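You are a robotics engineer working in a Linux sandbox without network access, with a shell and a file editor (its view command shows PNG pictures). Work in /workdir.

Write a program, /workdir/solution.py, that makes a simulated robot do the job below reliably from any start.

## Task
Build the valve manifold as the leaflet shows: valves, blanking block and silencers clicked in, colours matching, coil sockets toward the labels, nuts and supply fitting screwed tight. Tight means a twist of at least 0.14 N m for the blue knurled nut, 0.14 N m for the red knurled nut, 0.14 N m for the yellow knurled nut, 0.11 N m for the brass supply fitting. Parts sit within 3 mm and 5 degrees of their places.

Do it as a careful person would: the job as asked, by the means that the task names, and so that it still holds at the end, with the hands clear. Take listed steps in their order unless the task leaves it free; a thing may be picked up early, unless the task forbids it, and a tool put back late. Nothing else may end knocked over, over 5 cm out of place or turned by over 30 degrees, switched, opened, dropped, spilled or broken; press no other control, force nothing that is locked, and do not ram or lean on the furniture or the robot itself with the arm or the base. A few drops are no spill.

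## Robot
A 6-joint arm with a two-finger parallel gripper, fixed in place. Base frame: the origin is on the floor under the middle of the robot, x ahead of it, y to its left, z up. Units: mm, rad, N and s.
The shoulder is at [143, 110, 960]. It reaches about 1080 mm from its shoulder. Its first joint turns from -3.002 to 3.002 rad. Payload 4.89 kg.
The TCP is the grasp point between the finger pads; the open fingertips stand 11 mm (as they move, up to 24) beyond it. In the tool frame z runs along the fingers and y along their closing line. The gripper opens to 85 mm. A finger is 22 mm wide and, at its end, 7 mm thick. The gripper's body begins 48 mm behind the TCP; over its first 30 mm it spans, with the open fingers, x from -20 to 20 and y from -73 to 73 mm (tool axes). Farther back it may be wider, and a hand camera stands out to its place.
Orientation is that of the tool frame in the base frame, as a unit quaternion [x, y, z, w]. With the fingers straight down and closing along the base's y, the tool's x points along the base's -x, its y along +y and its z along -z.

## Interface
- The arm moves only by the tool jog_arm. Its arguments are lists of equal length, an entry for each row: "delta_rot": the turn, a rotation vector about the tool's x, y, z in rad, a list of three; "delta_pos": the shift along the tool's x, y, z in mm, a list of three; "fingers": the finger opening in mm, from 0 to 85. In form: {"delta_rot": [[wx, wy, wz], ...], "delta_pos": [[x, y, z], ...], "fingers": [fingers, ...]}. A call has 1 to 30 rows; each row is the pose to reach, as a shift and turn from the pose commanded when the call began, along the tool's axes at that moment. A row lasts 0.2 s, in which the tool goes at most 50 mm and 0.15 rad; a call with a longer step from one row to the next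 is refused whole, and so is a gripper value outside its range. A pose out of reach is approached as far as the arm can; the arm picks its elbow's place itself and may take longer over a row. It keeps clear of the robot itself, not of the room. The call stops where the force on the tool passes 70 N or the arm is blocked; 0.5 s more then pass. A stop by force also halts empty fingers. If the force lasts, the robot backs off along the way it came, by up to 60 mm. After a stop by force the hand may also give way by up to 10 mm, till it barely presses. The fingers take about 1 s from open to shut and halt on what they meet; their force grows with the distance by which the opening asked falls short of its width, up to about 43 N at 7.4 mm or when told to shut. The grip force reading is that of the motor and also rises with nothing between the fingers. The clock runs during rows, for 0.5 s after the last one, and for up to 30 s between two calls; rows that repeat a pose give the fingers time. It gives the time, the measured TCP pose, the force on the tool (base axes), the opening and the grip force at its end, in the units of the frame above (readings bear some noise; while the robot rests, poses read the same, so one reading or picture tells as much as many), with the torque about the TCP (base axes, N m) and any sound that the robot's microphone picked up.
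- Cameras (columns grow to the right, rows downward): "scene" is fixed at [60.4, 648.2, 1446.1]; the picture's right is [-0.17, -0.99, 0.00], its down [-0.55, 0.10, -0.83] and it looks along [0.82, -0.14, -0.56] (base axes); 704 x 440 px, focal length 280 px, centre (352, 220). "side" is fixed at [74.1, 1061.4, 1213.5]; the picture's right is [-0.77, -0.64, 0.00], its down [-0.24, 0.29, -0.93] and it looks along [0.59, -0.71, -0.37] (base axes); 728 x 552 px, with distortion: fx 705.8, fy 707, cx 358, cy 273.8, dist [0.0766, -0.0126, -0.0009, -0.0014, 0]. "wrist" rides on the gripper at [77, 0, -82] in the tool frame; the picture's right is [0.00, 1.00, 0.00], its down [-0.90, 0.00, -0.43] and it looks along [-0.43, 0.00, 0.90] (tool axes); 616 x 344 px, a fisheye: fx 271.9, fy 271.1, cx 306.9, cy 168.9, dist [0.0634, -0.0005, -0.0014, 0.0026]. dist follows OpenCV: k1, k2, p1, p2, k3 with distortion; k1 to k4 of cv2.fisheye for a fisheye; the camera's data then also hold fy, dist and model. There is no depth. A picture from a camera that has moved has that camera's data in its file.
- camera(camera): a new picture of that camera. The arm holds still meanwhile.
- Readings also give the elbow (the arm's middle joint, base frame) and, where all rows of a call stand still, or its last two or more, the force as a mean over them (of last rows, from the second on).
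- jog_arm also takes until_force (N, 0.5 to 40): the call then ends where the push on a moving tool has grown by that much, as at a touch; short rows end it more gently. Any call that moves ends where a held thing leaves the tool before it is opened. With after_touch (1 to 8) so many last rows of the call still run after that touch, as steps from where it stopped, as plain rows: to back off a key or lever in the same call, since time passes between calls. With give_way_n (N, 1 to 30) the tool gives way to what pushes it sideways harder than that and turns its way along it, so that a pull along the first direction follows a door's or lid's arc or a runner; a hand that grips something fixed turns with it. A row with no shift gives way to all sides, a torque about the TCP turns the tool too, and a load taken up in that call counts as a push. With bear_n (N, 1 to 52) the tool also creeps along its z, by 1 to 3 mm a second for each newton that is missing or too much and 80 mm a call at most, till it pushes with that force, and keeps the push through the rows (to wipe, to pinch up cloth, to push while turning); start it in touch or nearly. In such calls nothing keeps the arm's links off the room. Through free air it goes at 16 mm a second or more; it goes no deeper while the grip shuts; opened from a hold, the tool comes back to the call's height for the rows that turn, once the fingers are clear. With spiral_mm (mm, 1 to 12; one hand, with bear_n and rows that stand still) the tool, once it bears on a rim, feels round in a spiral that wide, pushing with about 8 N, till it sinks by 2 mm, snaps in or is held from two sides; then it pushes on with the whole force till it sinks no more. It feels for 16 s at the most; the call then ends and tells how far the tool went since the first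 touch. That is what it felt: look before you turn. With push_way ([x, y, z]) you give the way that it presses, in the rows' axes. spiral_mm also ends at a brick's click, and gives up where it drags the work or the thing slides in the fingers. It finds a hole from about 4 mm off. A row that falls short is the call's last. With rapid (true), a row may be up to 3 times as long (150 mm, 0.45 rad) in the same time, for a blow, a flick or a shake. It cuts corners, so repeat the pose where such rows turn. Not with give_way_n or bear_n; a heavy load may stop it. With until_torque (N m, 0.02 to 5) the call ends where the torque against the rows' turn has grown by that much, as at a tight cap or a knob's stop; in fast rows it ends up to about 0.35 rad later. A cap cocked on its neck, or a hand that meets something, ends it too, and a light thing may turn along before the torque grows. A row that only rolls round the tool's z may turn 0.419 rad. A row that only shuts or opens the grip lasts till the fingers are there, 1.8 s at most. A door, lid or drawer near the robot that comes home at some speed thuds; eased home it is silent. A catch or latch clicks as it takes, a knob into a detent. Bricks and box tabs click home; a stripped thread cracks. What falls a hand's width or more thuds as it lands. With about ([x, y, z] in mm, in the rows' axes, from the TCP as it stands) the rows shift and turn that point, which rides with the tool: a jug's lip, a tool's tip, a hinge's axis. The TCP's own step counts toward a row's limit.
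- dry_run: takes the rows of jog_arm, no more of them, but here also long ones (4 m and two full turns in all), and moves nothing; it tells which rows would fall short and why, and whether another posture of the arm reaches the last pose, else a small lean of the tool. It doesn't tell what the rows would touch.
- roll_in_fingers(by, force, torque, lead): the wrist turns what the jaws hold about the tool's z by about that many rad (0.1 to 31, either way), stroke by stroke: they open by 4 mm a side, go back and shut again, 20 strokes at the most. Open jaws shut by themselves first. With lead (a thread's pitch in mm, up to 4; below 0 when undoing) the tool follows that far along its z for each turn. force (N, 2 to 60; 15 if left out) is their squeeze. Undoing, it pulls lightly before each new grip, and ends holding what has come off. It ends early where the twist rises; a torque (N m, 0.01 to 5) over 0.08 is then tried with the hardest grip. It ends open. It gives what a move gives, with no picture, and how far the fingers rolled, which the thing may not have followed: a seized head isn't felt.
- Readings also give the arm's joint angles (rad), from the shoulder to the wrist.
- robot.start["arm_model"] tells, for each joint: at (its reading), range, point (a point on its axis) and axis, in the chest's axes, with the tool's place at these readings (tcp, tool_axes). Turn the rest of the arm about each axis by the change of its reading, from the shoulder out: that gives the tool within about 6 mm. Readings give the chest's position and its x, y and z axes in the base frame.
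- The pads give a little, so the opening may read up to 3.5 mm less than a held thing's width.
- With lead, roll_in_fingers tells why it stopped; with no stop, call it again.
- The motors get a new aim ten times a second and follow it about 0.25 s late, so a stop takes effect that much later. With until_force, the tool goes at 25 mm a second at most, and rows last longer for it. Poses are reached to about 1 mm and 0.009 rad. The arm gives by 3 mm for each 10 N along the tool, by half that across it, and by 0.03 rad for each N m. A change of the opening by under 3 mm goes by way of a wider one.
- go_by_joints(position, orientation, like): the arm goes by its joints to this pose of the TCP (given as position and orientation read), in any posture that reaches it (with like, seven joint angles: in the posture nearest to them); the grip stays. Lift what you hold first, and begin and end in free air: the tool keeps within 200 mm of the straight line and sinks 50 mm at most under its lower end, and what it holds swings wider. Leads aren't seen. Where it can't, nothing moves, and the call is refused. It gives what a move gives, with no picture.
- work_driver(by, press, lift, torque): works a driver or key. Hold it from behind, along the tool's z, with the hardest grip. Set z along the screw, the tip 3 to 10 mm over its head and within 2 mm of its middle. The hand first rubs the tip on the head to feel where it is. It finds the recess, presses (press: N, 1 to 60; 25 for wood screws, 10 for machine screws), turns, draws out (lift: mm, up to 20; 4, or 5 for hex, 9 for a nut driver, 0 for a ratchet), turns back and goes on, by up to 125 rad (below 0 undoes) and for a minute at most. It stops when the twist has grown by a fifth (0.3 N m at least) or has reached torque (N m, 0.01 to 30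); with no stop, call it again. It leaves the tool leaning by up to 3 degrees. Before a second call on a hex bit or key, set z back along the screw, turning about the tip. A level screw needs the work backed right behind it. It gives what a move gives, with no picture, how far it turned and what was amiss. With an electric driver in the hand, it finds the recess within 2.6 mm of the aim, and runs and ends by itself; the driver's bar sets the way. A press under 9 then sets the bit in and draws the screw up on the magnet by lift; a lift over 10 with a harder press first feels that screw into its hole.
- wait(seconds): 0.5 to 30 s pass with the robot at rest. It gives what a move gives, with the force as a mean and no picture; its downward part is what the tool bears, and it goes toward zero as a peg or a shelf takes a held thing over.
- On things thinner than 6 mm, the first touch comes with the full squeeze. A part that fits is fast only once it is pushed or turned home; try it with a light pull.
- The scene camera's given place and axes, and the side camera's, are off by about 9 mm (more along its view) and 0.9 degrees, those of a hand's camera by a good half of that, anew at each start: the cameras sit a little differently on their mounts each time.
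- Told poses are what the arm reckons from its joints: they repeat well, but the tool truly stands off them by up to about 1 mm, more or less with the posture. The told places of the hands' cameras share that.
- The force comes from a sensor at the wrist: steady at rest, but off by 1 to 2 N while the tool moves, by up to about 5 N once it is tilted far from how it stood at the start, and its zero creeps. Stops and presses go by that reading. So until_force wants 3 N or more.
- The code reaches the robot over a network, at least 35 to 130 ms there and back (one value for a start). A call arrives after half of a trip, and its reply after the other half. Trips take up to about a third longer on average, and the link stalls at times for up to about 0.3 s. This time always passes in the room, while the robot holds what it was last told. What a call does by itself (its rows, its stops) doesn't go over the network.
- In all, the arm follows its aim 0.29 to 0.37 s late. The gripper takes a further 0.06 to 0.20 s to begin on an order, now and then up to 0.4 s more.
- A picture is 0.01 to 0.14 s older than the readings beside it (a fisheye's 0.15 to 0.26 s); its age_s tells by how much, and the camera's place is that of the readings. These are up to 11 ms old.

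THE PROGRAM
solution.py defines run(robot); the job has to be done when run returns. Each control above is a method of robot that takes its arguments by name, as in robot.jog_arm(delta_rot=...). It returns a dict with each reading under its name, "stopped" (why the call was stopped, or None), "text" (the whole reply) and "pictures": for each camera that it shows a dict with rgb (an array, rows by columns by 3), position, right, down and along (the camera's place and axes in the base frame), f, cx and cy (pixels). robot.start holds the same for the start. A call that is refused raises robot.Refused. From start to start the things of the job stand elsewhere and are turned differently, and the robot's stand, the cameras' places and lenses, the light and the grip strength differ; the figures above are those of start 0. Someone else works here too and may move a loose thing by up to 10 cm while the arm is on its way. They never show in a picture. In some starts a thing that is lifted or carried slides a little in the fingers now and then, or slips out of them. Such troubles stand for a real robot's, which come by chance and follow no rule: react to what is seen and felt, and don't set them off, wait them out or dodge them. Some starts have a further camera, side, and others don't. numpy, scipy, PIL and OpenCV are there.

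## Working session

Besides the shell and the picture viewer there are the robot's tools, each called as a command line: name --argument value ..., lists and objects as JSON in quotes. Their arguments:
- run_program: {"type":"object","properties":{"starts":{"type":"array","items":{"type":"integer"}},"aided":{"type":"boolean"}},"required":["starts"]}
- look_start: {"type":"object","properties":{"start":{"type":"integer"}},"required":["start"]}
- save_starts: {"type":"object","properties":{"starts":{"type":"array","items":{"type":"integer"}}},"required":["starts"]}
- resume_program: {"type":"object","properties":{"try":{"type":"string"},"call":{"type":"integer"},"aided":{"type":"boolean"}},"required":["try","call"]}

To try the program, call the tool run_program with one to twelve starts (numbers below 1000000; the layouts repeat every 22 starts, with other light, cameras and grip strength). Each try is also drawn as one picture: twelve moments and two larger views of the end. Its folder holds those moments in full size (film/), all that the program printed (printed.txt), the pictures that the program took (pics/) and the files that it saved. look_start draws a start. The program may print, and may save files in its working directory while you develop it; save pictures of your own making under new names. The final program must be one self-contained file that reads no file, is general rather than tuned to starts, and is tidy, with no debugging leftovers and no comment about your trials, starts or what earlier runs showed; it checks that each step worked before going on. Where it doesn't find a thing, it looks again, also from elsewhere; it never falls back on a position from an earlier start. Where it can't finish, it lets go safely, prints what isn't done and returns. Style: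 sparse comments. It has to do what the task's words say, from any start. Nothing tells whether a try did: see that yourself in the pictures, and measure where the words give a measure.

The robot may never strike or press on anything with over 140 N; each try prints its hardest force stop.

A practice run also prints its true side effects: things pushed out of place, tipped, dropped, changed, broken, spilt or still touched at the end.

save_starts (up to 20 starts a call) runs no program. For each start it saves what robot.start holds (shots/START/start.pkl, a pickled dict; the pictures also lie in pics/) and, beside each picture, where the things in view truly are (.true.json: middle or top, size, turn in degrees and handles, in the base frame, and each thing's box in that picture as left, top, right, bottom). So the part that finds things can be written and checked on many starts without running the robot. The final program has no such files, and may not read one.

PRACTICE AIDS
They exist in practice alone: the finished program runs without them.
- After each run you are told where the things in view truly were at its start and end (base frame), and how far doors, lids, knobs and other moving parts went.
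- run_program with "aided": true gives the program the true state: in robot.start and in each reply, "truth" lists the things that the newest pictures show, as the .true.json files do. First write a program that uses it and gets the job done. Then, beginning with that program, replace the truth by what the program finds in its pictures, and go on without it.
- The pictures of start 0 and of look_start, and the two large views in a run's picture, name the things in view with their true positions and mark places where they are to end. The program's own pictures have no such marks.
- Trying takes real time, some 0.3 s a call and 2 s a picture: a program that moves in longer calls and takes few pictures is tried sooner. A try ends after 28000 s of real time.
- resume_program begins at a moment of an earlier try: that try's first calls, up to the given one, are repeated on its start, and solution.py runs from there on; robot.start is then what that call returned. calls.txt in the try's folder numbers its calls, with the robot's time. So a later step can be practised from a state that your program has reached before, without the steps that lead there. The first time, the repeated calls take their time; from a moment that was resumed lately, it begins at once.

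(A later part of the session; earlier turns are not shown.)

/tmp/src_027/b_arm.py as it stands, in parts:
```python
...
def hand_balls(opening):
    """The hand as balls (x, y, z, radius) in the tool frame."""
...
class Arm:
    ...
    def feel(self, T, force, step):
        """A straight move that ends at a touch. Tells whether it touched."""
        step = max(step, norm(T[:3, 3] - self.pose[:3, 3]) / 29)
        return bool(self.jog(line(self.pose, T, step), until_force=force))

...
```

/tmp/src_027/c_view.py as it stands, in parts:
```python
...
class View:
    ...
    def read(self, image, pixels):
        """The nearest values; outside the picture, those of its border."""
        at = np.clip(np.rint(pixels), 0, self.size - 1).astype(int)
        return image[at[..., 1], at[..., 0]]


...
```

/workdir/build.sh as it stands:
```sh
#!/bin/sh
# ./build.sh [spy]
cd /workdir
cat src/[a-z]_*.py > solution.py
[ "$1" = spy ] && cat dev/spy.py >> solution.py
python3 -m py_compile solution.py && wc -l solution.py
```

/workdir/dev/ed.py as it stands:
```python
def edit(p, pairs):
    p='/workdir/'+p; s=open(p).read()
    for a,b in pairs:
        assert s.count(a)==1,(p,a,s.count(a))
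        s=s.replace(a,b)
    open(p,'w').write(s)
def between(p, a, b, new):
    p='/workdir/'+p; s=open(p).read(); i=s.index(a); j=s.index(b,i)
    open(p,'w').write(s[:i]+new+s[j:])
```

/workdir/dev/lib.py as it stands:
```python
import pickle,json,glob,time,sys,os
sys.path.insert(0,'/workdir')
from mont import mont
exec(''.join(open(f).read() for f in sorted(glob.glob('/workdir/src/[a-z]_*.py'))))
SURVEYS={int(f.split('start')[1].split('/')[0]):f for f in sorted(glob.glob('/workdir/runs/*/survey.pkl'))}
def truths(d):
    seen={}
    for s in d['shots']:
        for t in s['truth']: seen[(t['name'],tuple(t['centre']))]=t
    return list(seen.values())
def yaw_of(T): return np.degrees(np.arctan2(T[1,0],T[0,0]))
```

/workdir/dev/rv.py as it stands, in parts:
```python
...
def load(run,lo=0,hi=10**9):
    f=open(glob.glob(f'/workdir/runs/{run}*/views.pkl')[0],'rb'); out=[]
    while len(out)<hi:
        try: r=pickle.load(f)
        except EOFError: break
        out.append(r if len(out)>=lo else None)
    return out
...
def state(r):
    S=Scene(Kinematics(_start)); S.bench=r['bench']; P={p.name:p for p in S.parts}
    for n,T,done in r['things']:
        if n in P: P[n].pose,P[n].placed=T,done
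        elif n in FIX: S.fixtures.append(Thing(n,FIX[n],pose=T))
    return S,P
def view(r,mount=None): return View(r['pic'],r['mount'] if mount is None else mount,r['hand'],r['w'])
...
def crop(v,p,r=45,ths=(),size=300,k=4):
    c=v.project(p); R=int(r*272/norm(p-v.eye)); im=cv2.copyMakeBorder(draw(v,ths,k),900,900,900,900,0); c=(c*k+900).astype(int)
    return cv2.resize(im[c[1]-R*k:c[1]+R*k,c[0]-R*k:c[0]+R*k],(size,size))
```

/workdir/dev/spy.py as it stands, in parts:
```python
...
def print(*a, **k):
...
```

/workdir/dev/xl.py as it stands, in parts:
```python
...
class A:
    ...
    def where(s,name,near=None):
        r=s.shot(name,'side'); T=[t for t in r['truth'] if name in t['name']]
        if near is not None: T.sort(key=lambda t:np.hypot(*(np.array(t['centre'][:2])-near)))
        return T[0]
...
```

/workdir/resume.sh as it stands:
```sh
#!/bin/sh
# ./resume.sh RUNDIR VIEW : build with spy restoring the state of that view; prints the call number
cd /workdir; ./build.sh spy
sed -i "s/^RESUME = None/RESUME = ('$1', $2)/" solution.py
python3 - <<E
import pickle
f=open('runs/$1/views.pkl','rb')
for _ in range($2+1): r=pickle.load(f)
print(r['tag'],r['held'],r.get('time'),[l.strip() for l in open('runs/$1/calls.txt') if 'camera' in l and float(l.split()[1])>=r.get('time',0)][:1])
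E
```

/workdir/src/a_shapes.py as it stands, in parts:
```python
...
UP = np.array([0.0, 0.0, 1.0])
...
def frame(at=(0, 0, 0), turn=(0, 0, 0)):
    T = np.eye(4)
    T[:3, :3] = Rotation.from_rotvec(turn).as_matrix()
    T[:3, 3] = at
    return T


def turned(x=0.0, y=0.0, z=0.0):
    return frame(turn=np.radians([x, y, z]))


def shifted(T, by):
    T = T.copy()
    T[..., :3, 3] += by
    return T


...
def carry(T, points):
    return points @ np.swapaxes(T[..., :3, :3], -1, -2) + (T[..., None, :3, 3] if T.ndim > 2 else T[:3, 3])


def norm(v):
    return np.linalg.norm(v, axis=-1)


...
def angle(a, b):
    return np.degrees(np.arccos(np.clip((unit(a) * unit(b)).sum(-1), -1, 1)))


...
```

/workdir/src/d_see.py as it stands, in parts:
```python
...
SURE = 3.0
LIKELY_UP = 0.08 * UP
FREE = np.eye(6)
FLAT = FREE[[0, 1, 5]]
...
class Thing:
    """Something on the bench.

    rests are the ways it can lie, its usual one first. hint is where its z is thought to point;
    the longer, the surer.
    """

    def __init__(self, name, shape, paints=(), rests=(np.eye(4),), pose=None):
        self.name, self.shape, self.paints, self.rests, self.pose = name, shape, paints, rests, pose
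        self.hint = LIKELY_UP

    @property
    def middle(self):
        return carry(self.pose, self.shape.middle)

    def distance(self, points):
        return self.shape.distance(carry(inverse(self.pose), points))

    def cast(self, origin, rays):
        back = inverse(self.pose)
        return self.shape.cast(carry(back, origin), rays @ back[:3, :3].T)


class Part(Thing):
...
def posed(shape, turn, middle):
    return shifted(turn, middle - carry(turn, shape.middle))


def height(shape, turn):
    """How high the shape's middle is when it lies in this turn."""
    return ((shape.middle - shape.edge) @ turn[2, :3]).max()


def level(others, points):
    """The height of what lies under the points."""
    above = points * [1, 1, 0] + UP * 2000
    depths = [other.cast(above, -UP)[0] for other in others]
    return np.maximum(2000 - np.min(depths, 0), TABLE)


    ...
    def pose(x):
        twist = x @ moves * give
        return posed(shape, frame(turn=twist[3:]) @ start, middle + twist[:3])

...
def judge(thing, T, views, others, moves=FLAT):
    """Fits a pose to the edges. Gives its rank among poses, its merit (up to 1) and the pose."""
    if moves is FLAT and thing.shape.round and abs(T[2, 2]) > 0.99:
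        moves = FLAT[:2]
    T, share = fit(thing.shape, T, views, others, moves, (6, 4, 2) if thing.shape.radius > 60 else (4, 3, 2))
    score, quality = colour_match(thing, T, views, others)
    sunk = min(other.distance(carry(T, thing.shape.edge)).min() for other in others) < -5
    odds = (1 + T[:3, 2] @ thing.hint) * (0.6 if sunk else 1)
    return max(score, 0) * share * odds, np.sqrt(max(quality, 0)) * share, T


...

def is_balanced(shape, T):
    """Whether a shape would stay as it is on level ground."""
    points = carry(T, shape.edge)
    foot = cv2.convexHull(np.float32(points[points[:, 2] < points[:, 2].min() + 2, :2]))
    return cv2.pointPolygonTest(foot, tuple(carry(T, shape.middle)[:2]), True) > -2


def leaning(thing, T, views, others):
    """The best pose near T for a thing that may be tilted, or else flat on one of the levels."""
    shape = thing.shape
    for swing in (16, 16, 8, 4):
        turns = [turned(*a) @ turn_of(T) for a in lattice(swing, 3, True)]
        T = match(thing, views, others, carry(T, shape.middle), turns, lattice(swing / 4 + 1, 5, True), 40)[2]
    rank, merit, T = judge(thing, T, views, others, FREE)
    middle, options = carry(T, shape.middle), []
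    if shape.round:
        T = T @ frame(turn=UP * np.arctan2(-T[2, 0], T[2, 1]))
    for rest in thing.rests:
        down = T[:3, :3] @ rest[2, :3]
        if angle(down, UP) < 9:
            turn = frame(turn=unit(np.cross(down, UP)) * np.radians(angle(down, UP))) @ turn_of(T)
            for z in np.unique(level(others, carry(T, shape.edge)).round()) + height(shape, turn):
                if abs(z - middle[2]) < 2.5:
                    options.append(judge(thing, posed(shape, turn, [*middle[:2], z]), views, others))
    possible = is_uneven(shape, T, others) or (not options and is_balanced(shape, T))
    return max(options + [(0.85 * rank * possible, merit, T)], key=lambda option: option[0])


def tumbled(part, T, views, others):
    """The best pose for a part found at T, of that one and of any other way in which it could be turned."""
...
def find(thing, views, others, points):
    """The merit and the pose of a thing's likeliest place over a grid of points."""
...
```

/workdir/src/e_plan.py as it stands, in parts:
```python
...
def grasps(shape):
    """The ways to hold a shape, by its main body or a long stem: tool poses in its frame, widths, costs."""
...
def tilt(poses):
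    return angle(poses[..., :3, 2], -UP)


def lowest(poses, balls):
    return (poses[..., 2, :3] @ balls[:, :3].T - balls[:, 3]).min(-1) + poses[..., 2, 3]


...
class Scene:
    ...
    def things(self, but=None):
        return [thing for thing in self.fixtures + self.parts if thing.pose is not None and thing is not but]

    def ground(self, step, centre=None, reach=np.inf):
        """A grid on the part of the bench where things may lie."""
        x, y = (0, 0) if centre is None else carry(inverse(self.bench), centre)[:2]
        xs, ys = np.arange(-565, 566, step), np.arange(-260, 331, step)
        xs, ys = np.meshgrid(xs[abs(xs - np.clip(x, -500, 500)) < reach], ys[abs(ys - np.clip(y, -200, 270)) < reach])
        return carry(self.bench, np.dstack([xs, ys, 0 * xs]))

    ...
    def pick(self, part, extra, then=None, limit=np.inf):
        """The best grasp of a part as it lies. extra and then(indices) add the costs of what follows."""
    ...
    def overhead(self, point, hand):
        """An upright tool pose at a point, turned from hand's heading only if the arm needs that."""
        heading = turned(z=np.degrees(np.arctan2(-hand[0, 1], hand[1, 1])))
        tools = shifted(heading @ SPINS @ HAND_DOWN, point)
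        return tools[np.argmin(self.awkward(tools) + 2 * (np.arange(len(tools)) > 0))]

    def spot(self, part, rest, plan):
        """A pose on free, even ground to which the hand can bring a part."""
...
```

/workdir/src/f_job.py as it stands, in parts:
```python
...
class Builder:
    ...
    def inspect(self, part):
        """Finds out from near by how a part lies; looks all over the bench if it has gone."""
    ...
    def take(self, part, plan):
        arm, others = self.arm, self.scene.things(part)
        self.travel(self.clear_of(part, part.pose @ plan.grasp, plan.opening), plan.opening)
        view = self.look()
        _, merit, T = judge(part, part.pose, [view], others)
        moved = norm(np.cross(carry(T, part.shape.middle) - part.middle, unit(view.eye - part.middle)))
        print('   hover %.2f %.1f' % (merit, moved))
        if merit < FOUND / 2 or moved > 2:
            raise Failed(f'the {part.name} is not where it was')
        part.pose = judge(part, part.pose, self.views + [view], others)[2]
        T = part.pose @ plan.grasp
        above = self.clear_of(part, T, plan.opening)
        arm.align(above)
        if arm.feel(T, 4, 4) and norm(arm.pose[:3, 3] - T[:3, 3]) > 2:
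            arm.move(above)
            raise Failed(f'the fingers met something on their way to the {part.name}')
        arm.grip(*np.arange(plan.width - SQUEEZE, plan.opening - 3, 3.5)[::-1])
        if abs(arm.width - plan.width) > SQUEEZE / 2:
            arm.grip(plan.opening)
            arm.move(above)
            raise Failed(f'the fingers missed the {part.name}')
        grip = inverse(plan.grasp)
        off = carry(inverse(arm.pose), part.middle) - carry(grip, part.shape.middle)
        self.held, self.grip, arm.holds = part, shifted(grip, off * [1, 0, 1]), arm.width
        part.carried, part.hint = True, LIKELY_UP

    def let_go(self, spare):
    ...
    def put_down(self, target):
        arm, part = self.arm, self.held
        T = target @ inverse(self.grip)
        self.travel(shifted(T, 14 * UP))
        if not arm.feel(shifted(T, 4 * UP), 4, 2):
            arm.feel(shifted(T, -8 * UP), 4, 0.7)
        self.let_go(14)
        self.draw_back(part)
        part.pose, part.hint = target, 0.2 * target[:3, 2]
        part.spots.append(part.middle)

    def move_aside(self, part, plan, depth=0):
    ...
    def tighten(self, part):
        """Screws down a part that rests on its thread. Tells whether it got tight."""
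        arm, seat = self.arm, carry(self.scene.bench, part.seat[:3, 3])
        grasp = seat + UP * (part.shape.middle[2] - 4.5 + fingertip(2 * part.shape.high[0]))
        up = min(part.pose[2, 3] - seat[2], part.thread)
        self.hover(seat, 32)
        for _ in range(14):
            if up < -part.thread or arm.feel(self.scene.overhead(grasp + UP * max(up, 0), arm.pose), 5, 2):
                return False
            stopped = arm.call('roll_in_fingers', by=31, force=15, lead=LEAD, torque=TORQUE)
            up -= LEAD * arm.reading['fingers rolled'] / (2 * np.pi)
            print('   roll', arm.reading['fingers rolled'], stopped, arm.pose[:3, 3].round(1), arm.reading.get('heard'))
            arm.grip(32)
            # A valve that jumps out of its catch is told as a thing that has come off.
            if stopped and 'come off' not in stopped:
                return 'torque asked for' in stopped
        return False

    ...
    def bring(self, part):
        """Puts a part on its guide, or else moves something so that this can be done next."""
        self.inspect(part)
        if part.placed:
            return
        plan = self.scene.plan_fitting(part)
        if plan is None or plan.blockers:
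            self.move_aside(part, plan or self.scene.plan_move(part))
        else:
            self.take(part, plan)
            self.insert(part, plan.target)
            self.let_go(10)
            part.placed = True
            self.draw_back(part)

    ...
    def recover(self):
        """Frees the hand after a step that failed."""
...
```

```bash
cd /workdir && export OMP_NUM_THREADS=1 OPENBLAS_NUM_THREADS=1; cat > dev/t35.py <<'E'
# way-up margins of nuts, coils, blank in the recorded inspect views; on_guide of nuts
exec(open('/workdir/dev/rv.py').read())
for run in sys.argv[1:]:
    R=load(run); out=[]
    for i,r in enumerate(R):
        if i and r['tag']=='take' and R[i-1]['tag']=='inspect' and R[i-2]['tag']=='inspect':
            S,P=state(r); tip=carry(r['hand'],UP*50)
            part=min([p for p in S.parts if p.pose is not None and not p.placed],key=lambda p:norm(np.cross(p.middle-tip,r['hand'][:3,2])))
            if part.topples or 'valve' in part.name and 'coil' not in part.name: continue
            vs=[view(R[i-2]),view(R[i-1])]; others=S.things(part); part.hint=0*UP
            c=(part.shape.low+part.shape.high)/2*[0,0,1]
            T=shifted(part.pose,UP*0)
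            fl=part.shape.upended if part.shape.round else frame(c*2)@turned(y=180)
            a=judge(part,T,vs,others); b=judge(part,T@fl,vs,others)
            out.append('%s %.2f/%.1f'%(part.name[:6],a[1],a[0]/(b[0]+1e-9)))
    print(run,out,flush=True)
E
(python3 dev/t35.py 027_start3 027_start6 027_start0 027_start13 027_start16 024_start19 > /tmp/a1.txt & python3 dev/t35.py 027_start4 027_start41 024_start2 024_start10 024_start11 024_start15 > /tmp/a2.txt; wait); cat /tmp/a1.txt /tmp/a2.txt; ./resume.sh 027_start3 70
```

```text
027_start3 ['blanki 0.56/1.1', 'coil f 0.47/1.2', 'coil f 0.48/1.3', 'coil f 0.46/1.2', 'blue n 0.62/3.7', 'blue n 0.33/0.7']
027_start6 ['blanki 0.59/1.2', 'coil f 0.55/1.5', 'coil f 0.58/1.4', 'coil f 0.48/1.2', 'coil f 0.47/1.2', 'coil f 0.61/1.4', 'coil f 0.64/1.4', 'blue n 0.73/3.2', 'red nu 0.73/3.6', 'yellow 0.57/2.8']
027_start0 ['blanki 0.58/1.2', 'coil f 0.61/1.2', 'coil f 0.51/1.2', 'coil f 0.53/1.2', 'blue n 0.69/3.3', 'red nu 0.65/4.7', 'yellow 0.61/3.1']
027_start13 ['blanki 0.58/1.2', 'coil f 0.44/1.2', 'coil f 0.66/1.4', 'coil f 0.66/1.4', 'coil f 0.54/1.4', 'coil f 0.62/1.2', 'blue n 0.62/2.6', 'red nu 0.62/3.6', 'yellow 0.56/2.4']
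027_start16 ['blanki 0.50/1.2', 'coil f 0.53/1.2', 'coil f 0.52/1.2', 'coil f 0.57/1.3', 'coil f 0.51/1.3', 'blue n 0.65/3.7', 'red nu 0.65/3.4', 'yellow 0.62/2.6']
024_start19 ['blanki 0.55/1.2', 'coil f 0.57/1.3', 'coil f 0.57/1.5', 'coil f 0.54/1.6', 'blue n 0.69/3.6', 'red nu 0.28/1.1']
027_start4 ['blanki 0.52/1.2', 'coil f 0.52/1.4', 'coil f 0.53/1.4', 'coil f 0.47/1.4', 'coil f 0.48/1.4', 'blue n 0.63/2.7', 'red nu 0.67/2.4', 'yellow 0.61/2.6']
027_start41 ['blanki 0.49/1.2', 'coil f 0.53/1.3', 'coil f 0.50/1.4', 'coil f 0.53/1.5', 'coil f 0.42/1.6', 'coil f 0.61/1.2', 'blue n 0.63/2.7', 'red nu 0.49/1.9', 'red nu 0.61/4.1', 'yellow 0.62/3.0']
024_start2 ['blanki 0.44/1.2', 'coil f 0.51/1.3', 'coil f 0.43/1.4', 'coil f 0.45/1.4', 'coil f 0.48/1.3', 'blue n 0.63/3.1', 'red nu 0.47/2.2', 'yellow 0.57/2.5']
024_start10 ['blanki 0.54/1.1', 'coil f 0.45/1.2', 'coil f 0.48/1.4', 'coil f 0.50/1.5', 'coil f 0.51/1.4', 'blue n 0.68/2.7', 'red nu 0.44/2.4', 'yellow 0.61/2.7']
024_start11 ['blanki 0.48/1.2', 'coil f 0.51/1.3', 'coil f 0.46/1.4', 'coil f 0.24/1.1', 'coil f 0.48/1.3', 'coil f 0.60/1.5', 'coil f 0.56/1.3', 'coil f 0.66/1.2', 'coil f 0.51/1.3', 'coil f 0.61/1.4', 'blue n 0.69/3.6', 'red nu 0.64/3.5', 'yellow 0.58/2.5']
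024_start15 ['blanki 0.59/1.1', 'coil f 0.67/1.4', 'coil f 0.57/1.5', 'coil f 0.58/1.3', 'blue n 0.60/2.4', 'red nu 0.61/3.5', 'yellow 0.56/2.4', 'yellow 0.64/2.9']
1754 solution.py
inspect None 717.6 ['270 717.6 s camera']
```

```bash
cd /workdir && python3 - <<'E'
exec(open('dev/ed.py').read())
edit('src/d_see.py',[
("LIKELY_UP = 0.08 * UP\n",""),
("        self.hint = LIKELY_UP\n","        self.hint = np.zeros(3)\n"),
("""    rests are the ways it can lie, its usual one first. hint is where its z is thought to point;
    the longer, the surer.
""","""    rests are the ways it can lie, its usual one first. hint is the way its z points, if that is known.
"""),
("    odds = (1 + T[:3, 2] @ thing.hint) * (0.6 if sunk else 1)\n","    odds = (1.07 if T[2, 2] > 0.8 else 1) * (0.6 if sunk else 1) * (1 + 0.25 * T[:3, 2] @ thing.hint)\n"),
])
edit('src/f_job.py',[
("True, LIKELY_UP\n","True, np.zeros(3)\n"),
("target, 0.2 * target[:3, 2]\n","target, target[:3, 2] * part.shape.disc\n"),
])
E
./resume.sh 027_start3 70
```

```text
1752 solution.py
inspect None 717.6 ['270 717.6 s camera']
```

resume_program --try "027_start3" --call 270 --aided true

```text
start 3: the program ran to its end; ended at 1652 s after 222 calls; force stops 0; side effects: none; picture: runs/028_start3/film.png
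truly, at the start (base frame, mm): black solenoid coil middle [503.0, 264.0, 754.0], turned 58.0 degrees; black solenoid coil middle [506.0, -127.0, 754.0], turned 118.0 degrees; black solenoid coil middle [487.0, -60.0, 754.0], turned 97.0 degrees; blue air valve middle [521.0, 401.0, 772.0], turned -128.0 degrees; blue knurled nut middle [775.0, -147.0, 746.0], turned -156.0 degrees; red air valve middle [624.0, 564.0, 776.0], turned -129.0 degrees; red knurled nut middle [717.0, -147.0, 746.0], turned -21.0 degrees; yellow air valve middle [771.0, 260.0, 775.0], turned -132.0 degrees; yellow knurled nut middle [572.0, 235.0, 746.0], turned 127.0 degrees; grey blanking block middle [783.0, 361.0, 749.0], turned 22.0 degrees; bronze silencer middle [471.0, 112.0, 761.0], turned -38.0 degrees; bronze silencer middle [504.0, 210.0, 761.0], turned -74.0 degrees; brass supply fitting middle [571.0, -99.0, 754.0], turned -7.0 degrees; black valve tray middle [669.0, 598.0, 745.0], turned -82.0 degrees
truly, at the end (base frame, mm): black solenoid coil middle [702.0, 357.0, 816.0], turned -92.0 degrees; black solenoid coil middle [702.0, 309.0, 816.0], turned -92.0 degrees; black solenoid coil middle [702.0, 261.0, 816.0], turned -91.0 degrees; blue air valve middle [695.0, 357.0, 808.0], turned -91.0 degrees; blue knurled nut middle [707.0, 357.0, 836.0], turned -137.0 degrees; red air valve middle [695.0, 309.0, 808.0], turned -91.0 degrees; red knurled nut middle [707.0, 309.0, 836.0], turned 20.0 degrees; yellow air valve middle [695.0, 261.0, 808.0], turned -91.0 degrees; yellow knurled nut middle [707.0, 261.0, 836.0], turned 102.0 degrees; grey blanking block middle [695.0, 213.0, 785.0], turned -90.0 degrees; bronze silencer middle [675.0, 163.0, 785.0], turned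 -29.0 degrees; bronze silencer middle [715.0, 163.0, 785.0], turned -90.0 degrees; brass supply fitting middle [695.0, 409.0, 783.0], turned 50.0 degrees; cream coil tray middle [690.0, -5.0, 745.0], turned -90.0 degrees; white fitting block middle [555.0, 45.0, 749.0], turned -90.0 degrees; leaflet middle [959.0, 201.0, 873.0], turned -85.0 degrees
v7 Trying again: the blue nut met no thread, so it is upside down.
v34 The manifold is built.
```

```bash
cd /workdir && cat runs/028_start3/log.txt
```

```text
[v5 t745] blue nut: [ 774.  -194.   744.7] yaw -104.3 tilt 0.2 TRUE-est [0.  1.  3.5] yaw 134.0 tilt 180 cpu 3.8
   fit ('tilt 0', ([-0., -0., 30.]), 22.0, 36.0, ([707., 356., 830.]), 'tilt 0', []) cpu 0.9
   hover 0.46 0.3
   took [ 774.1 -194.1  744.7] yaw -104.3 tilt 0.2 TRUE-est [-0.1  1.1  3.5] yaw 134.0 tilt 180 21.1
   held TRUE-est [0.4 1.  3.8] yaw 178.0 tilt 179
   deck [-0.29  0.15  0.  ] 0.67
   press 5 [ 0.8 -0.1 -8.2] [] False
Trying again: the blue nut met no thread, so it is upside down.
[v9 t794] blue nut: [554.7 329.4 743.9] yaw 143.7 tilt 180.0 TRUE-est [ 0.3  0.6 -0.1] yaw 179.0 tilt 180 cpu 1.2
   fit None cpu 0.0
   move ('tilt 0', ([  0.,   0., -14.]), 22.0, 36.0, ([555., 409., 752.]), 'tilt 0', []) cpu 1.1
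   hover 0.44 0.5
   took [554.9 329.3 743.9] yaw 143.7 tilt 180.0 TRUE-est [ 0.1  0.7 -0.1] yaw 179.0 tilt 180 22.0
[v12 t830] blue nut: [555.  409.5 743.9] yaw 178.5 tilt 180.0 TRUE-est [ 0.   0.5 -0.1] yaw -144.0 tilt 180 cpu 1.3
   fit None cpu 0.0
   move ('tilt 60', ([  0.,  14., -11.]), 22.0, 36.0, ([519., 477., 754.]), 'tilt 30', []) cpu 0.8
   hover 0.54 1.2
   took [554.9 409.1 743.9] yaw 178.5 tilt 180.0 TRUE-est [ 0.1  0.9 -0.1] yaw -144.0 tilt 180 21.6
[v15 t875] blue nut: [516.2 469.7 751. ] yaw -29.4 tilt 90.0 TRUE-est [-0.3  0.4 -0. ] yaw -29.0 tilt 90 cpu 1.2
   fit None cpu 0.0
   move ('tilt 45', ([ 0., 15., 24.]), 22.0, 36.0, ([515., 189., 743.]), 'tilt 45', []) cpu 1.3
   hover 0.43 0.4
   took [516.2 469.8 751. ] yaw -28.7 tilt 90.0 TRUE-est [-0.3  0.3 -0. ] yaw -29.0 tilt 90 21.1
[v18 t916] blue nut: [515.4 189.3 748.2] yaw -109.4 tilt 0.0 TRUE-est [-0.4  0.7 -0.1] yaw -135.0 tilt 0 cpu 1.2
   fit ('tilt 0', ([ 0., -0., 29.]), 22.0, 36.0, ([707., 356., 830.]), 'tilt 0', []) cpu 0.2
   hover 0.55 0.2
   took [515.2 189.3 748.2] yaw -109.4 tilt 0.0 TRUE-est [-0.2  0.7 -0.1] yaw -135.0 tilt 0 22.0
   held TRUE-est [-0.3  0.6  0.2] yaw -125.0 tilt 0
   deck [-0.11  0.2   0.  ] 0.69
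   press 5 [ 0.2 -0.3 -1.2] [] True
   roll 18.326 None [707.  355.4 861.2] pop
   roll 12.566 it has come off its thread and is still held [707.3 355.6 857.9] None
   roll 7.086 the twist at the wrist rose to the torque asked for [707.2 355.5 856.8] snap
   home blue nut -0.1 []
   guide blue nut 1 [-1.81  0.46  0.69]
[v23 t1131] red nut: [ 717.1 -147.4  748.2] yaw 0.0 tilt 0.0 TRUE-est [-0.1  0.4 -0.1] yaw -21.0 tilt 0 cpu 1.2
   fit ('tilt 0', ([-0.,  0., 29.]), 22.0, 36.0, ([707., 308., 830.]), 'tilt 0', []) cpu 0.8
   hover 0.47 0.3
   took [ 716.9 -147.4  748.2] yaw 0.0 tilt 0.0 TRUE-est [ 0.1  0.4 -0.1] yaw -21.0 tilt 0 21.6
   held TRUE-est [ 0.5  1.1 -0. ] yaw 40.0 tilt 0
   deck [-0.27 -0.09  0.  ] 0.73
   press 5 [ 0.4 -0.3 -4.1] [] True
   roll 18.675 None [706.7 307.  856.9] pop
   roll 15.708 None [707.3 307.7 855. ] snap
   roll 3.508 the twist at the wrist rose to the torque asked for [707.  307.7 858.2] None
   home red nut -0.1 []
   guide red nut 1 [-0.61  0.43  0.45]
[v28 t1360] yellow nut: [572.2 235.  748.2] yaw -98.0 tilt 0.0 TRUE-est [-0.2  0.  -0.1] yaw 127.0 tilt 0 cpu 1.3
   fit ('tilt 0', ([ 0., -0., 29.]), 22.0, 36.0, ([707., 260., 830.]), 'tilt 0', []) cpu 0.9
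   hover 0.57 0.5
   took [572.1 234.7 748.2] yaw -98.0 tilt 0.0 TRUE-est [-0.1  0.3 -0.1] yaw 127.0 tilt 0 22.0
   held TRUE-est [-0.1  0.7  0.6] yaw 120.0 tilt 0
   deck [-0.2   0.54  0.  ] 0.76
   press 5 [ 0.  -0.8 -0.6] [] True
   roll 18.151 None [706.7 259.3 862. ] pop
   roll 12.566 it has come off its thread and is still held [707.5 259.8 858.1] snap
   roll 3.142 it has come off its thread and is still held [707.  260.1 857.7] pop
   roll 3.944 the twist at the wrist rose to the torque asked for [707.  259.9 856.7] snap
   home yellow nut -0.1 []
   guide yellow nut 1 [-1.23  0.57  0.56]
   home blue valve -0.1 []
   home red valve 0.0 []
   home yellow valve -0.1 []
   home blanking block 0.0 []
   home rear silencer 0.3 []
   home front silencer 0.1 []
   guide supply fitting 3 [0.5  0.56 0.33]
   guide blue valve 3 [0.94 0.55 0.02]
   guide red valve 3 [ 0.16  0.54 -0.03]
   guide yellow valve 3 [ 0.94  0.52 -0.1 ]
   guide blanking block 3 [0.2  0.57 0.02]
   guide rear silencer 3 [0.03 0.57 0.66]
   guide front silencer 3 [-0.11  0.59  0.67]
   guide coil for the blue valve 3 [0.2  0.46 0.59]
   guide coil for the red valve 3 [0.47 0.49 0.57]
   guide coil for the yellow valve 3 [1.09 0.58 0.54]
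   guide blue nut 3 [0.7  0.69 0.66]
   guide red nut 3 [-0.87  0.67  0.7 ]
   guide yellow nut 3 [-0.06  0.76  0.65]
The manifold is built.
```

```bash
cd /workdir && for r in runs/027_*; do echo $r; awk '/nut: /{n=1} /coil|valve:|silencer:|fitting:|block:/{n=0} n&&/press|spiral|took/{print}' $r/log.txt | cut -c1-110; done | grep -v "^ *roll" | head -70; grep -n -A12 "camera" runs/028_start3/calls.txt | sed -n 1,5p; tail -130 runs/028_start3/calls.txt | cut -c1-160 | head -60
```

```text
runs/027_start0
   took [557.2 -74.6 746. ] yaw 0.0 tilt 0.0 TRUE-est [-0.2 -1.4 -0. ] yaw -44.0 tilt 0 21.2
   press 5 [ 0.3 -0.4  0.8] [] True
   took [888.8  26.8 746. ] yaw 0.0 tilt 0.0 TRUE-est [ 0.2 -0.8 -0. ] yaw 107.0 tilt 0 21.2
   press 5 [ 0.1 -0.8  1. ] [] True
   took [477.3 348.4 746. ] yaw 0.0 tilt 0.0 TRUE-est [-0.3 -0.4 -0. ] yaw -41.0 tilt 0 21.6
   press 5 [ 0.5 -0.2  1. ] [] True
runs/027_start13
   took [ 872.3 -195.2  746. ] yaw 0.0 tilt 0.0 TRUE-est [-0.3 -1.8 -0. ] yaw -90.0 tilt 0 22.1
   press 5 [ 1.   0.  -4.7] [] True
   took [622.9  74.3 746. ] yaw 0.0 tilt 0.0 TRUE-est [ 0.1 -1.3 -0. ] yaw -141.0 tilt 0 22.1
   press 5 [-0.3 -0.5  0.4] [] True
   took [468.1 110.2 746. ] yaw 0.0 tilt 0.0 TRUE-est [-0.1 -0.2 -0. ] yaw -170.0 tilt 0 21.8
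   press 5 [ 1.  -0.6 -4.2] [] True
runs/027_start16
   took [921.6  84.6 746. ] yaw 0.0 tilt 0.0 TRUE-est [ 1.4 -0.6 -0. ] yaw 136.0 tilt 0 21.2
   press 5 [0.3 0.1 0.5] [] True
   took [641.9 207.2 746.1] yaw -79.5 tilt 0.0 TRUE-est [ 0.1 -0.2 -0.1] yaw -122.0 tilt 0 21.2
   press 5 [ 0.  -0.1  0.6] [] True
   took [719.5 219.4 746. ] yaw 0.0 tilt 0.0 TRUE-est [ 0.5 -0.4 -0. ] yaw 16.0 tilt 0 21.2
   press 5 [-0.  -0.   1.2] [] True
runs/027_start18
runs/027_start3
   took [ 774.3 -147.6  746. ] yaw 0.0 tilt 0.0 TRUE-est [ 0.7  0.6 -0. ] yaw -156.0 tilt 0 21.6
   took [ 774.1 -194.2  746. ] yaw 0.0 tilt 0.0 TRUE-est [-0.1  1.2 -0. ] yaw 134.0 tilt 180 21.1
   press 5 [-0.2  0.  -6.9] [] False
runs/027_start4
   took [651. 112. 746.] yaw 0.0 tilt 0.0 TRUE-est [ 1.  0. -0.] yaw -160.0 tilt 0 21.6
   press 5 [ 0.3 -0.4 -0.2] [] True
   took [611.8 -49.  746. ] yaw 0.0 tilt 0.0 TRUE-est [ 1.2  1.  -0. ] yaw 113.0 tilt 0 21.6
   press 5 [-0.3 -0.2  0.5] [] True
   took [748.8 267.2 746. ] yaw 0.0 tilt 0.0 TRUE-est [ 1.2  0.8 -0. ] yaw 89.0 tilt 0 21.3
   press 5 [-0.1 -0.3  0.9] [] True
runs/027_start41
   took [ 438.4 -672.9  746. ] yaw 0.0 tilt 0.0 TRUE-est [ 0.6 -0.1 -0. ] yaw -46.0 tilt 0 22.0
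   press 5 [-0.  -0.4 -0.1] [] True
   took [ 768.9 -290.2  749.7] yaw 44.0 tilt 46.8 TRUE-est [ 1.1 -0.8  0.3] yaw 160.0 tilt 47 21.1
   took [ 654.4 -130.6  746. ] yaw 0.0 tilt 0.0 TRUE-est [ 0.6 -0.4 -0. ] yaw -103.0 tilt 0 21.1
   press 5 [-0.3 -0.1  0.7] [] True
   took [ 613.2 -214.4  746.1] yaw -64.7 tilt 0.0 TRUE-est [-0.2 -0.6 -0.1] yaw -65.0 tilt 0 22.0
   press 5 [ 0.1 -0.3 -0.3] [] True
runs/027_start6
   took [623.6 -69.6 746. ] yaw 0.0 tilt 0.0 TRUE-est [-0.6 -0.4 -0. ] yaw -162.0 tilt 0 22.0
   press 5 [0.2 0.1 0.9] [] True
   took [881.3 253.8 746.1] yaw -39.4 tilt 0.0 TRUE-est [-1.3  0.2 -0.1] yaw 1.0 tilt 0 21.7
   press 5 [-0.4 -0.5  0.9] [] True
   took [690.5 193.5 746. ] yaw 0.0 tilt 0.0 TRUE-est [-0.5 -0.5 -0. ] yaw 158.0 tilt 0 21.7
   press 5 [0.3 0.1 0.8] [] True
2:2 4.9 s camera
3-3 8.1 s jog_arm
4:4 8.1 s camera
5-5 10.7 s jog_arm
6:6 10.8 s camera
363 940.6 s jog_arm
364 942.7 s jog_arm
365 945.5 s jog_arm
366 1009.9 s roll_in_fingers
367 1010.8 s jog_arm
368 1011.8 s jog_arm
369 1069.9 s roll_in_fingers
370 1071.1 s jog_arm
371 1072.0 s jog_arm
372 1109.9 s roll_in_fingers
373 1110.8 s jog_arm
374 1112.6 s jog_arm
375 1114.8 s jog_arm
376 1116.1 s jog_arm
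377 1119.3 s jog_arm
378 1121.1 s jog_arm
379 1121.2 s camera
380 1126.2 s jog_arm
381 1126.2 s camera
382 1131.0 s jog_arm
383 1131.1 s camera
384 1138.0 s jog_arm
385 1138.1 s camera
386 1139.6 s jog_arm
387 1141.0 s jog_arm
388 1142.3 s jog_arm
389 1144.0 s jog_arm
390 1145.8 s jog_arm
391 1152.7 s jog_arm
392 1153.9 s jog_arm
393 1154.0 s camera
394 1155.4 s jog_arm
395 1156.7 s jog_arm
396 1158.1 s jog_arm
397 1161.2 s jog_arm
398 1162.7 s jog_arm
399 1164.3 s jog_arm
400 1166.5 s jog_arm
401 1167.8 s jog_arm
402 1169.2 s jog_arm
403 1170.5 s jog_arm
404 1173.3 s jog_arm
405 1238.0 s roll_in_fingers
406 1238.9 s jog_arm
407 1239.9 s jog_arm
408 1301.8 s roll_in_fingers
409 1302.7 s jog_arm
410 1303.9 s jog_arm
411 1338.1 s roll_in_fingers
412 1339.1 s jog_arm
413 1340.6 s jog_arm
414 1342.8 s jog_arm
415 1344.2 s jog_arm
416 1345.5 s jog_arm
417 1346.9 s jog_arm
418 1350.0 s jog_arm
419 1351.8 s jog_arm
420 1351.8 s camera
421 1355.7 s jog_arm
422 1355.7 s camera
```

```bash
cd /workdir && export OMP_NUM_THREADS=1 OPENBLAS_NUM_THREADS=1; python3 - <<'E'
exec(open('dev/ed.py').read())
between('src/d_see.py','def is_balanced','def leaning','''def is_balanced(shape, T, others):
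    """Whether a shape stands on level ground and would stay as it is."""
    points = carry(T, shape.edge)
    low = points[:, 2].min()
    foot = cv2.convexHull(np.float32(points[points[:, 2] < low + 2, :2]))
    return (abs(low - level(others, T[:3, 3])) < 2
            and cv2.pointPolygonTest(foot, tuple(carry(T, shape.middle)[:2]), True) > -2)


''')
edit('src/d_see.py',[("is_balanced(shape, T))","is_balanced(shape, T, others))")])
edit('src/f_job.py',[
("            part.placed = True\n            self.draw_back","            part.pose, part.placed = shifted(self.scene.bench @ part.seat, UP * part.thread), True\n            self.draw_back"),
("            if up < -part.thread or arm.feel(self.scene.overhead(grasp + UP * max(up, 0), arm.pose), 5, 2):","            if up < -10 or arm.feel(self.scene.overhead(grasp + UP * max(up, 0), arm.pose), 5, 2):"),
])
E
cat dev/t24.py; cat > dev/t36.py <<'E'
exec(open('/workdir/dev/rv.py').read())
R=load(sys.argv[1]); 
for ids in eval(sys.argv[3]):
    S,P=state(R[ids[-1]]); part=P[sys.argv[2]]
    t=[t for t in R[ids[-1]]['truth'] if sys.argv[4] in t['name']][0]
    vs=[view(R[i]) for i in ids]; others=S.things(part)
    m,T=find(part,vs,others,S.ground(4,np.array(t['centre']),150))
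    r,m2,T2=tumbled(part,T,vs,others)
    f=lambda T:(carry(T,(part.shape.low+part.shape.high)/2)-t['centre'],round(angle(T[:3,2],UP),1))
    print(ids,t['tilt'],round(m,2),f(T),round(m2,2),f(T2))
E
python3 dev/t36.py 028_start3 'blue nut' '[(1,2),(3,4),(7,8),(10,11),(13,14),(16,17)]' 'blue knurled'
```

```text
# regression of close inspection against truth: t24.py RUN [-fp]
exec(open('/workdir/dev/rv.py').read())
KEY={'fitting':'supply','valve':'air valve','blanking':'blanking','silencer':'silencer','coil':'solenoid','nut':'knurled'}
def key(part):
    w=part.name.split(); k='solenoid' if w[0]=='coil' else 'blanking' if w[0]=='blanking' else KEY[w[-1]]
    return w[0]+' '+k if k in('air valve','knurled') else k
def tilt_of(T): return angle(T[:3,2],UP)
for run in [a for a in sys.argv[1:] if a[0]!='-']:
  R=load(run)
  for i,r in enumerate(R):
    if r['tag']=='inspect' and (i+1==len(R) or R[i+1]['tag']!='inspect') and R[i-1]['tag']=='inspect':
        S,P=state(r); part=next(p for p,d in zip(S.parts,r['done']) if not d)
        if part.pose is None: continue
        views=[view(R[k]) for k in (i-1,i)]
        B=Builder.__new__(Builder); B.scene=S; place=part.middle; oth=S.things(part)
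        c=[t for t in r['truth'] if key(part) in t['name']]
        if not c: continue
        t=min(c,key=lambda t:norm(t['centre']-place))
        pts=S.ground(4,place,150)
        if '-fp' in sys.argv:
            # hide the real part behind a known box
            S.fixtures.append(Thing('x',Shape([box(*[2.2*part.shape.radius]*2,0,2*part.shape.radius,MIXED)],50),pose=frame([*t['centre'][:2],TABLE]))); oth=S.things(part)
        m0,T0=find(part,views,oth,pts); t0=time.time()
        if T0 is None or m0<0.1: print(run,i,part.name,'none %.2f'%m0) if '-fp' not in sys.argv else 0; continue
        _,m1,T1=tumbled(part,T0,views,oth); mid=(part.shape.low+part.shape.high)/2
        e=[norm(carry(T,mid)-t['centre']) for T in (T0,T1)]
        sym=(lambda a:min(a,180-a)) if 'nut' in part.name else (lambda a:a)
        bad=max(e)>2.5 or max(abs(sym(tilt_of(T))-sym(t['tilt'])) for T in(T0,T1))>0.5
        if bad or '-v' in sys.argv: print(run,i,part.name,'true tilt',t['tilt'],'| %.2f err %.1f tilt %.0f | %.2f err %.1f tilt %.0f  cpu %.1f'%(m0,e[0],tilt_of(T0),m1,e[1],tilt_of(T1),time.time()-t0),flush=True)
(1, 2) 180 0.45 (array([ 0.1 , -1.11,  0.05]), 180.0) 0.45 (array([ 0.1 , -1.1 ,  0.05]), 180.0)
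(3, 4) 180 0.48 (array([-0.13, -0.77,  0.05]), 180.0) 0.48 (array([-0.12, -0.79,  0.05]), 180.0)
(7, 8) 180 0.49 (array([-0.32, -0.52,  0.05]), 180.0) 0.5 (array([-0.32, -0.59,  0.05]), 180.0)
(10, 11) 180 0.54 (array([-0.02, -0.55,  0.05]), 180.0) 0.54 (array([-0.04, -0.54,  0.05]), 180.0)
(13, 14) 90 0.47 (array([ 0.27, -0.44,  0.  ]), 90.0) 0.47 (array([ 0.26, -0.42,  0.  ]), 90.0)
(16, 17) 0 0.62 (array([ 0.35, -0.72,  0.05]), 0.0) 0.62 (array([ 0.37, -0.7 ,  0.05]), 0.0)
```

```bash
cd /workdir && export OMP_NUM_THREADS=1 OPENBLAS_NUM_THREADS=1; sed -i "s/sym=(lambda a:min(a,180-a)) if 'nut' in part.name else (lambda a:a)/sym=lambda a:a/" dev/t24.py
(timeout 560 python3 dev/t24.py 027_start6 027_start0 027_start13 024_start19 > /tmp/a1.txt & timeout 560 python3 dev/t24.py 027_start41 027_start16 024_start11 024_start15 > /tmp/a2.txt; wait); cat /tmp/a1.txt /tmp/a2.txt; grep -n "blanking block:" runs/027_start0/log.txt
cat > dev/flip.py <<'E'


# ---- dev: turn some parts over first
_restore0 = Builder.get_bearings
def _flip_first(self):
    _restore0(self)
    S = self.scene
    for part in [p for p in S.parts if p.name in FLIP]:
        for _ in range(5):
            try:
                self.recover(); self.inspect(part)
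                if part.pose[2, 2] < -0.9: break
                lying = part.pose[2, :3]
                poses, widths, _ = grasps(part.shape)
                plan = None
                for rest in sorted(part.rests, key=lambda r: (round(r[2, 2]), -r[2, :3] @ lying)):
                    rest = posed(part.shape, rest, UP * height(part.shape, rest)); tools = rest @ poses
                    aloft = np.zeros(len(poses))
                    for w in np.unique(widths): aloft[widths == w] = np.maximum(2 - lowest(tools[widths == w], hand_balls(w)), 0)
                    i, plan = S.pick(part, tilt(tools) / 25 + np.where((aloft < 6) & (tilt(tools) < 62), aloft, np.inf), limit=19)
                    target = plan and S.spot(part, shifted(rest, UP * aloft[i]), plan)
                    if target is not None: break
                self.move_aside(part, plan._replace(target=target))
                part.hint = np.zeros(3)
            except Failed as e:
                print('Trying flip again', e)
        print('FLIPPED', part.name)
        part.spots = []
Builder.get_bearings = _flip_first
E
```

```text
027_start6 63 coil for the blue valve true tilt 11 | 0.56 err 1.0 tilt 13 | 0.55 err 1.0 tilt 13  cpu 0.9
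027_start6 72 coil for the red valve true tilt 20 | 0.40 err 2.2 tilt 21 | 0.41 err 2.2 tilt 21  cpu 1.0
027_start6 76 coil for the red valve true tilt 16 | 0.39 err 3.4 tilt 0 | 0.38 err 3.4 tilt 0  cpu 1.0
027_start13 53 coil for the blue valve true tilt 17 | 0.43 err 1.4 tilt 15 | 0.44 err 1.4 tilt 15  cpu 0.8
024_start19 77 red nut true tilt 47 | 0.50 err 0.8 tilt 46 | 0.45 err 0.9 tilt 46  cpu 0.8
024_start19 84 red nut true tilt 47 | 0.53 err 0.8 tilt 46 | 0.48 err 0.9 tilt 46  cpu 0.7
027_start41 29 red valve true tilt 9 | 0.40 err 1.1 tilt 8 | 0.40 err 1.1 tilt 8  cpu 1.1
027_start41 89 red nut true tilt 47 | 0.55 err 1.3 tilt 46 | 0.50 err 1.3 tilt 46  cpu 0.9
027_start16 29 red valve true tilt 9 | 0.23 err 5.2 tilt 9 | 0.45 err 37.8 tilt 171  cpu 1.3
024_start11 29 red valve true tilt 87 | 0.41 err 1.7 tilt 90 | 0.50 err 1.9 tilt 86  cpu 1.0
024_start11 70 coil for the blue valve true tilt 48 | 0.25 err 7.1 tilt 180 | 0.51 err 1.3 tilt 46  cpu 0.8
024_start15 38 rear silencer true tilt 91 | 0.60 err 1.8 tilt 90 | 0.61 err 1.8 tilt 90  cpu 1.3
024_start15 42 rear silencer true tilt 91 | 0.57 err 1.9 tilt 90 | 0.57 err 1.9 tilt 90  cpu 1.0
50:[v41 t506] blanking block: [528.9 424.8 749. ] yaw 93.3 tilt 0.0 TRUE-est [ 0.1 -0.8 -0. ] yaw 93.0 tilt 0 cpu 1.5
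```

```bash
cd /workdir && export OMP_NUM_THREADS=1 OPENBLAS_NUM_THREADS=1; grep -n -A6 "red valve:" runs/027_start16/log.txt | head -30;  cat > dev/t37.py <<'E'
exec(open('/workdir/dev/rv.py').read())
R=load('027_start16',20,31); ids=(28,29)
S,P=state(R[29]); part=P['red valve']
t=[t for t in R[29]['truth'] if 'red air' in t['name']][0]; print(t)
vs=[view(R[i]) for i in ids]; others=S.things(part)
_j=judge
def judge(thing,T,views,others,moves=FLAT):
    r=_j(thing,T,views,others,moves); T=r[2]
    print('  judge',moves is FLAT,'rank %.3f merit %.2f'%r[:2],(carry(T,(part.shape.low+part.shape.high)/2)-t['centre']).round(1),round(angle(T[:3,2],UP)),round(yaw_of(T)),'sunk %.1f'%min(o.distance(carry(T,thing.shape.edge)).min() for o in others))
    return r
m,T=find(part,vs,others,S.ground(4,part.middle,150)); print('tumbled')
r,m2,T2=tumbled(part,T,vs,others)
c=np.array(t['centre'])
cv2.imwrite('v/a.png',np.vstack([np.hstack([crop(v,c,60,ths,400) for ths in ([],[Thing('',part.shape,pose=T)],[Thing('',part.shape,pose=T2)])]) for v in vs]))
E
python3 dev/t37.py
```

```text
24:[v30 t346] red valve: [910.3 230.1 756.8] yaw -28.1 tilt 8.4 TRUE-est [ 1.  -0.3 -0.6] yaw -28.0 tilt 9 cpu 5.5
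25-   fit None cpu 0.0
26-   move ('tilt 9', ([ 8.,  0., 31.]), 64.0, 78.0, ([704., 310., 740.]), 'tilt 15', []) cpu 1.2
27-   hover 0.46 0.4
28-   took [910.2 230.  756.8] yaw -28.1 tilt 8.4 TRUE-est [ 1.1 -0.2 -0.6] yaw -28.0 tilt 9 63.9
29:[v33 t389] red valve: [703.9 310.2 753. ] yaw 0.4 tilt 0.0 TRUE-est [ 1.1 -0.2  0. ] yaw 0.0 tilt 0 cpu 1.6
30-   fit ('tilt 0', ([ -0., -12.,  32.]), 24.0, 38.0, ([844., 209., 776.]), 'tilt 0', []) cpu 0.3
31-   hover 0.55 0.8
32-   took [704.  310.3 753. ] yaw 0.4 tilt 0.0 TRUE-est [ 1.  -0.3  0. ] yaw 0.0 tilt 0 23.9
33-   held TRUE-est [ 0.8 -0.4  0.5] yaw -90.0 tilt 0
34-   deck [-0.06  0.04  0.  ] 0.78
35-   press 5 [ 0.1  0.4 -0.1] ['snap'] True
--
77:[v63 t642] coil for the red valve: [ 986.7 -201.7  754. ] yaw 117.2 tilt 0.0 TRUE-est [ 0.9  0.5 -0. ] yaw 116.0 tilt 0 cpu 1.6
78-   fit None cpu 0.0
79-   move ('tilt 15', ([ 0.,  5., 32.]), 24.0, 38.0, ([704., 110., 740.]), 'tilt 15', []) cpu 0.1
80-   hover 0.56 0.6
81-   took [ 986.7 -201.4  754. ] yaw 117.1 tilt 0.0 TRUE-est [ 0.8  0.2 -0. ] yaw 116.0 tilt 0 23.9
82:[v66 t682] coil for the red valve: [703.6 110.1 754.1] yaw 0.4 tilt 0.0 TRUE-est [ 0.3 -0.1 -0.1] yaw 0.0 tilt 0 cpu 1.6
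83-   fit ('tilt 0', ([-0., -0., 35.]), 24.0, 38.0, ([856., 209., 802.]), 'tilt 0', []) cpu 0.3
84-   hover 0.49 0.8
85-   took [703.8 110.5 754.1] yaw 0.3 tilt 0.0 TRUE-est [ 0.1 -0.5 -0.1] yaw 0.0 tilt 0 23.9
86-   held TRUE-est [ 0.7 -0.   0. ] yaw -90.0 tilt 0
87-   deck [0.04 0.33 0.  ] 0.77
88-   press 5 [-0.1 -0.6  0.2] [] True
{'name': 'red air valve', 'centre': [914.0, 230.0, 775.0], 'size': [24.0, 64.0, 64.0], 'yaw': -28.0, 'tilt': 9, 'foot_top_z': [740.0, 811.0]}
  judge True rank 0.021 merit 0.17 [-2.2  1.1 -3. ] 0 152 sunk -1.7
  judge True rank 0.016 merit 0.21 [-20.8   6.6 -23. ] 90 153 sunk -10.3
  judge True rank 0.015 merit 0.19 [-21.7   7.8 -23. ] 90 -30 sunk -9.5
  judge False rank 0.029 merit 0.23 [-3.5 -3.8  0. ] 9 152 sunk -2.9
  judge False rank 0.019 merit 0.23 [-20.7   7.4 -18.4] 86 -143 sunk -14.4
  judge False rank 0.014 merit 0.18 [-22.5   8.5 -13.2] 69 -28 sunk -6.2
tumbled
  judge True rank 0.029 merit 0.23 [-3.5 -3.7  0. ] 9 152 sunk -2.9
  judge False rank 0.021 merit 0.29 [ -3.  -5. -40.] 163 -26 sunk -10.6
  judge False rank 0.026 merit 0.34 [ -6.9  -0.6 -38.4] 173 152 sunk -8.1
  judge False rank 0.021 merit 0.25 [-20.2   7.3 -14.2] 85 -72 sunk -10.5
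  judge True rank 0.018 merit 0.21 [-19.7   7.8 -17. ] 90 108 sunk -10.1
  judge False rank 0.035 merit 0.45 [ -6.8  -0.6 -37.2] 171 152 sunk -7.7
```

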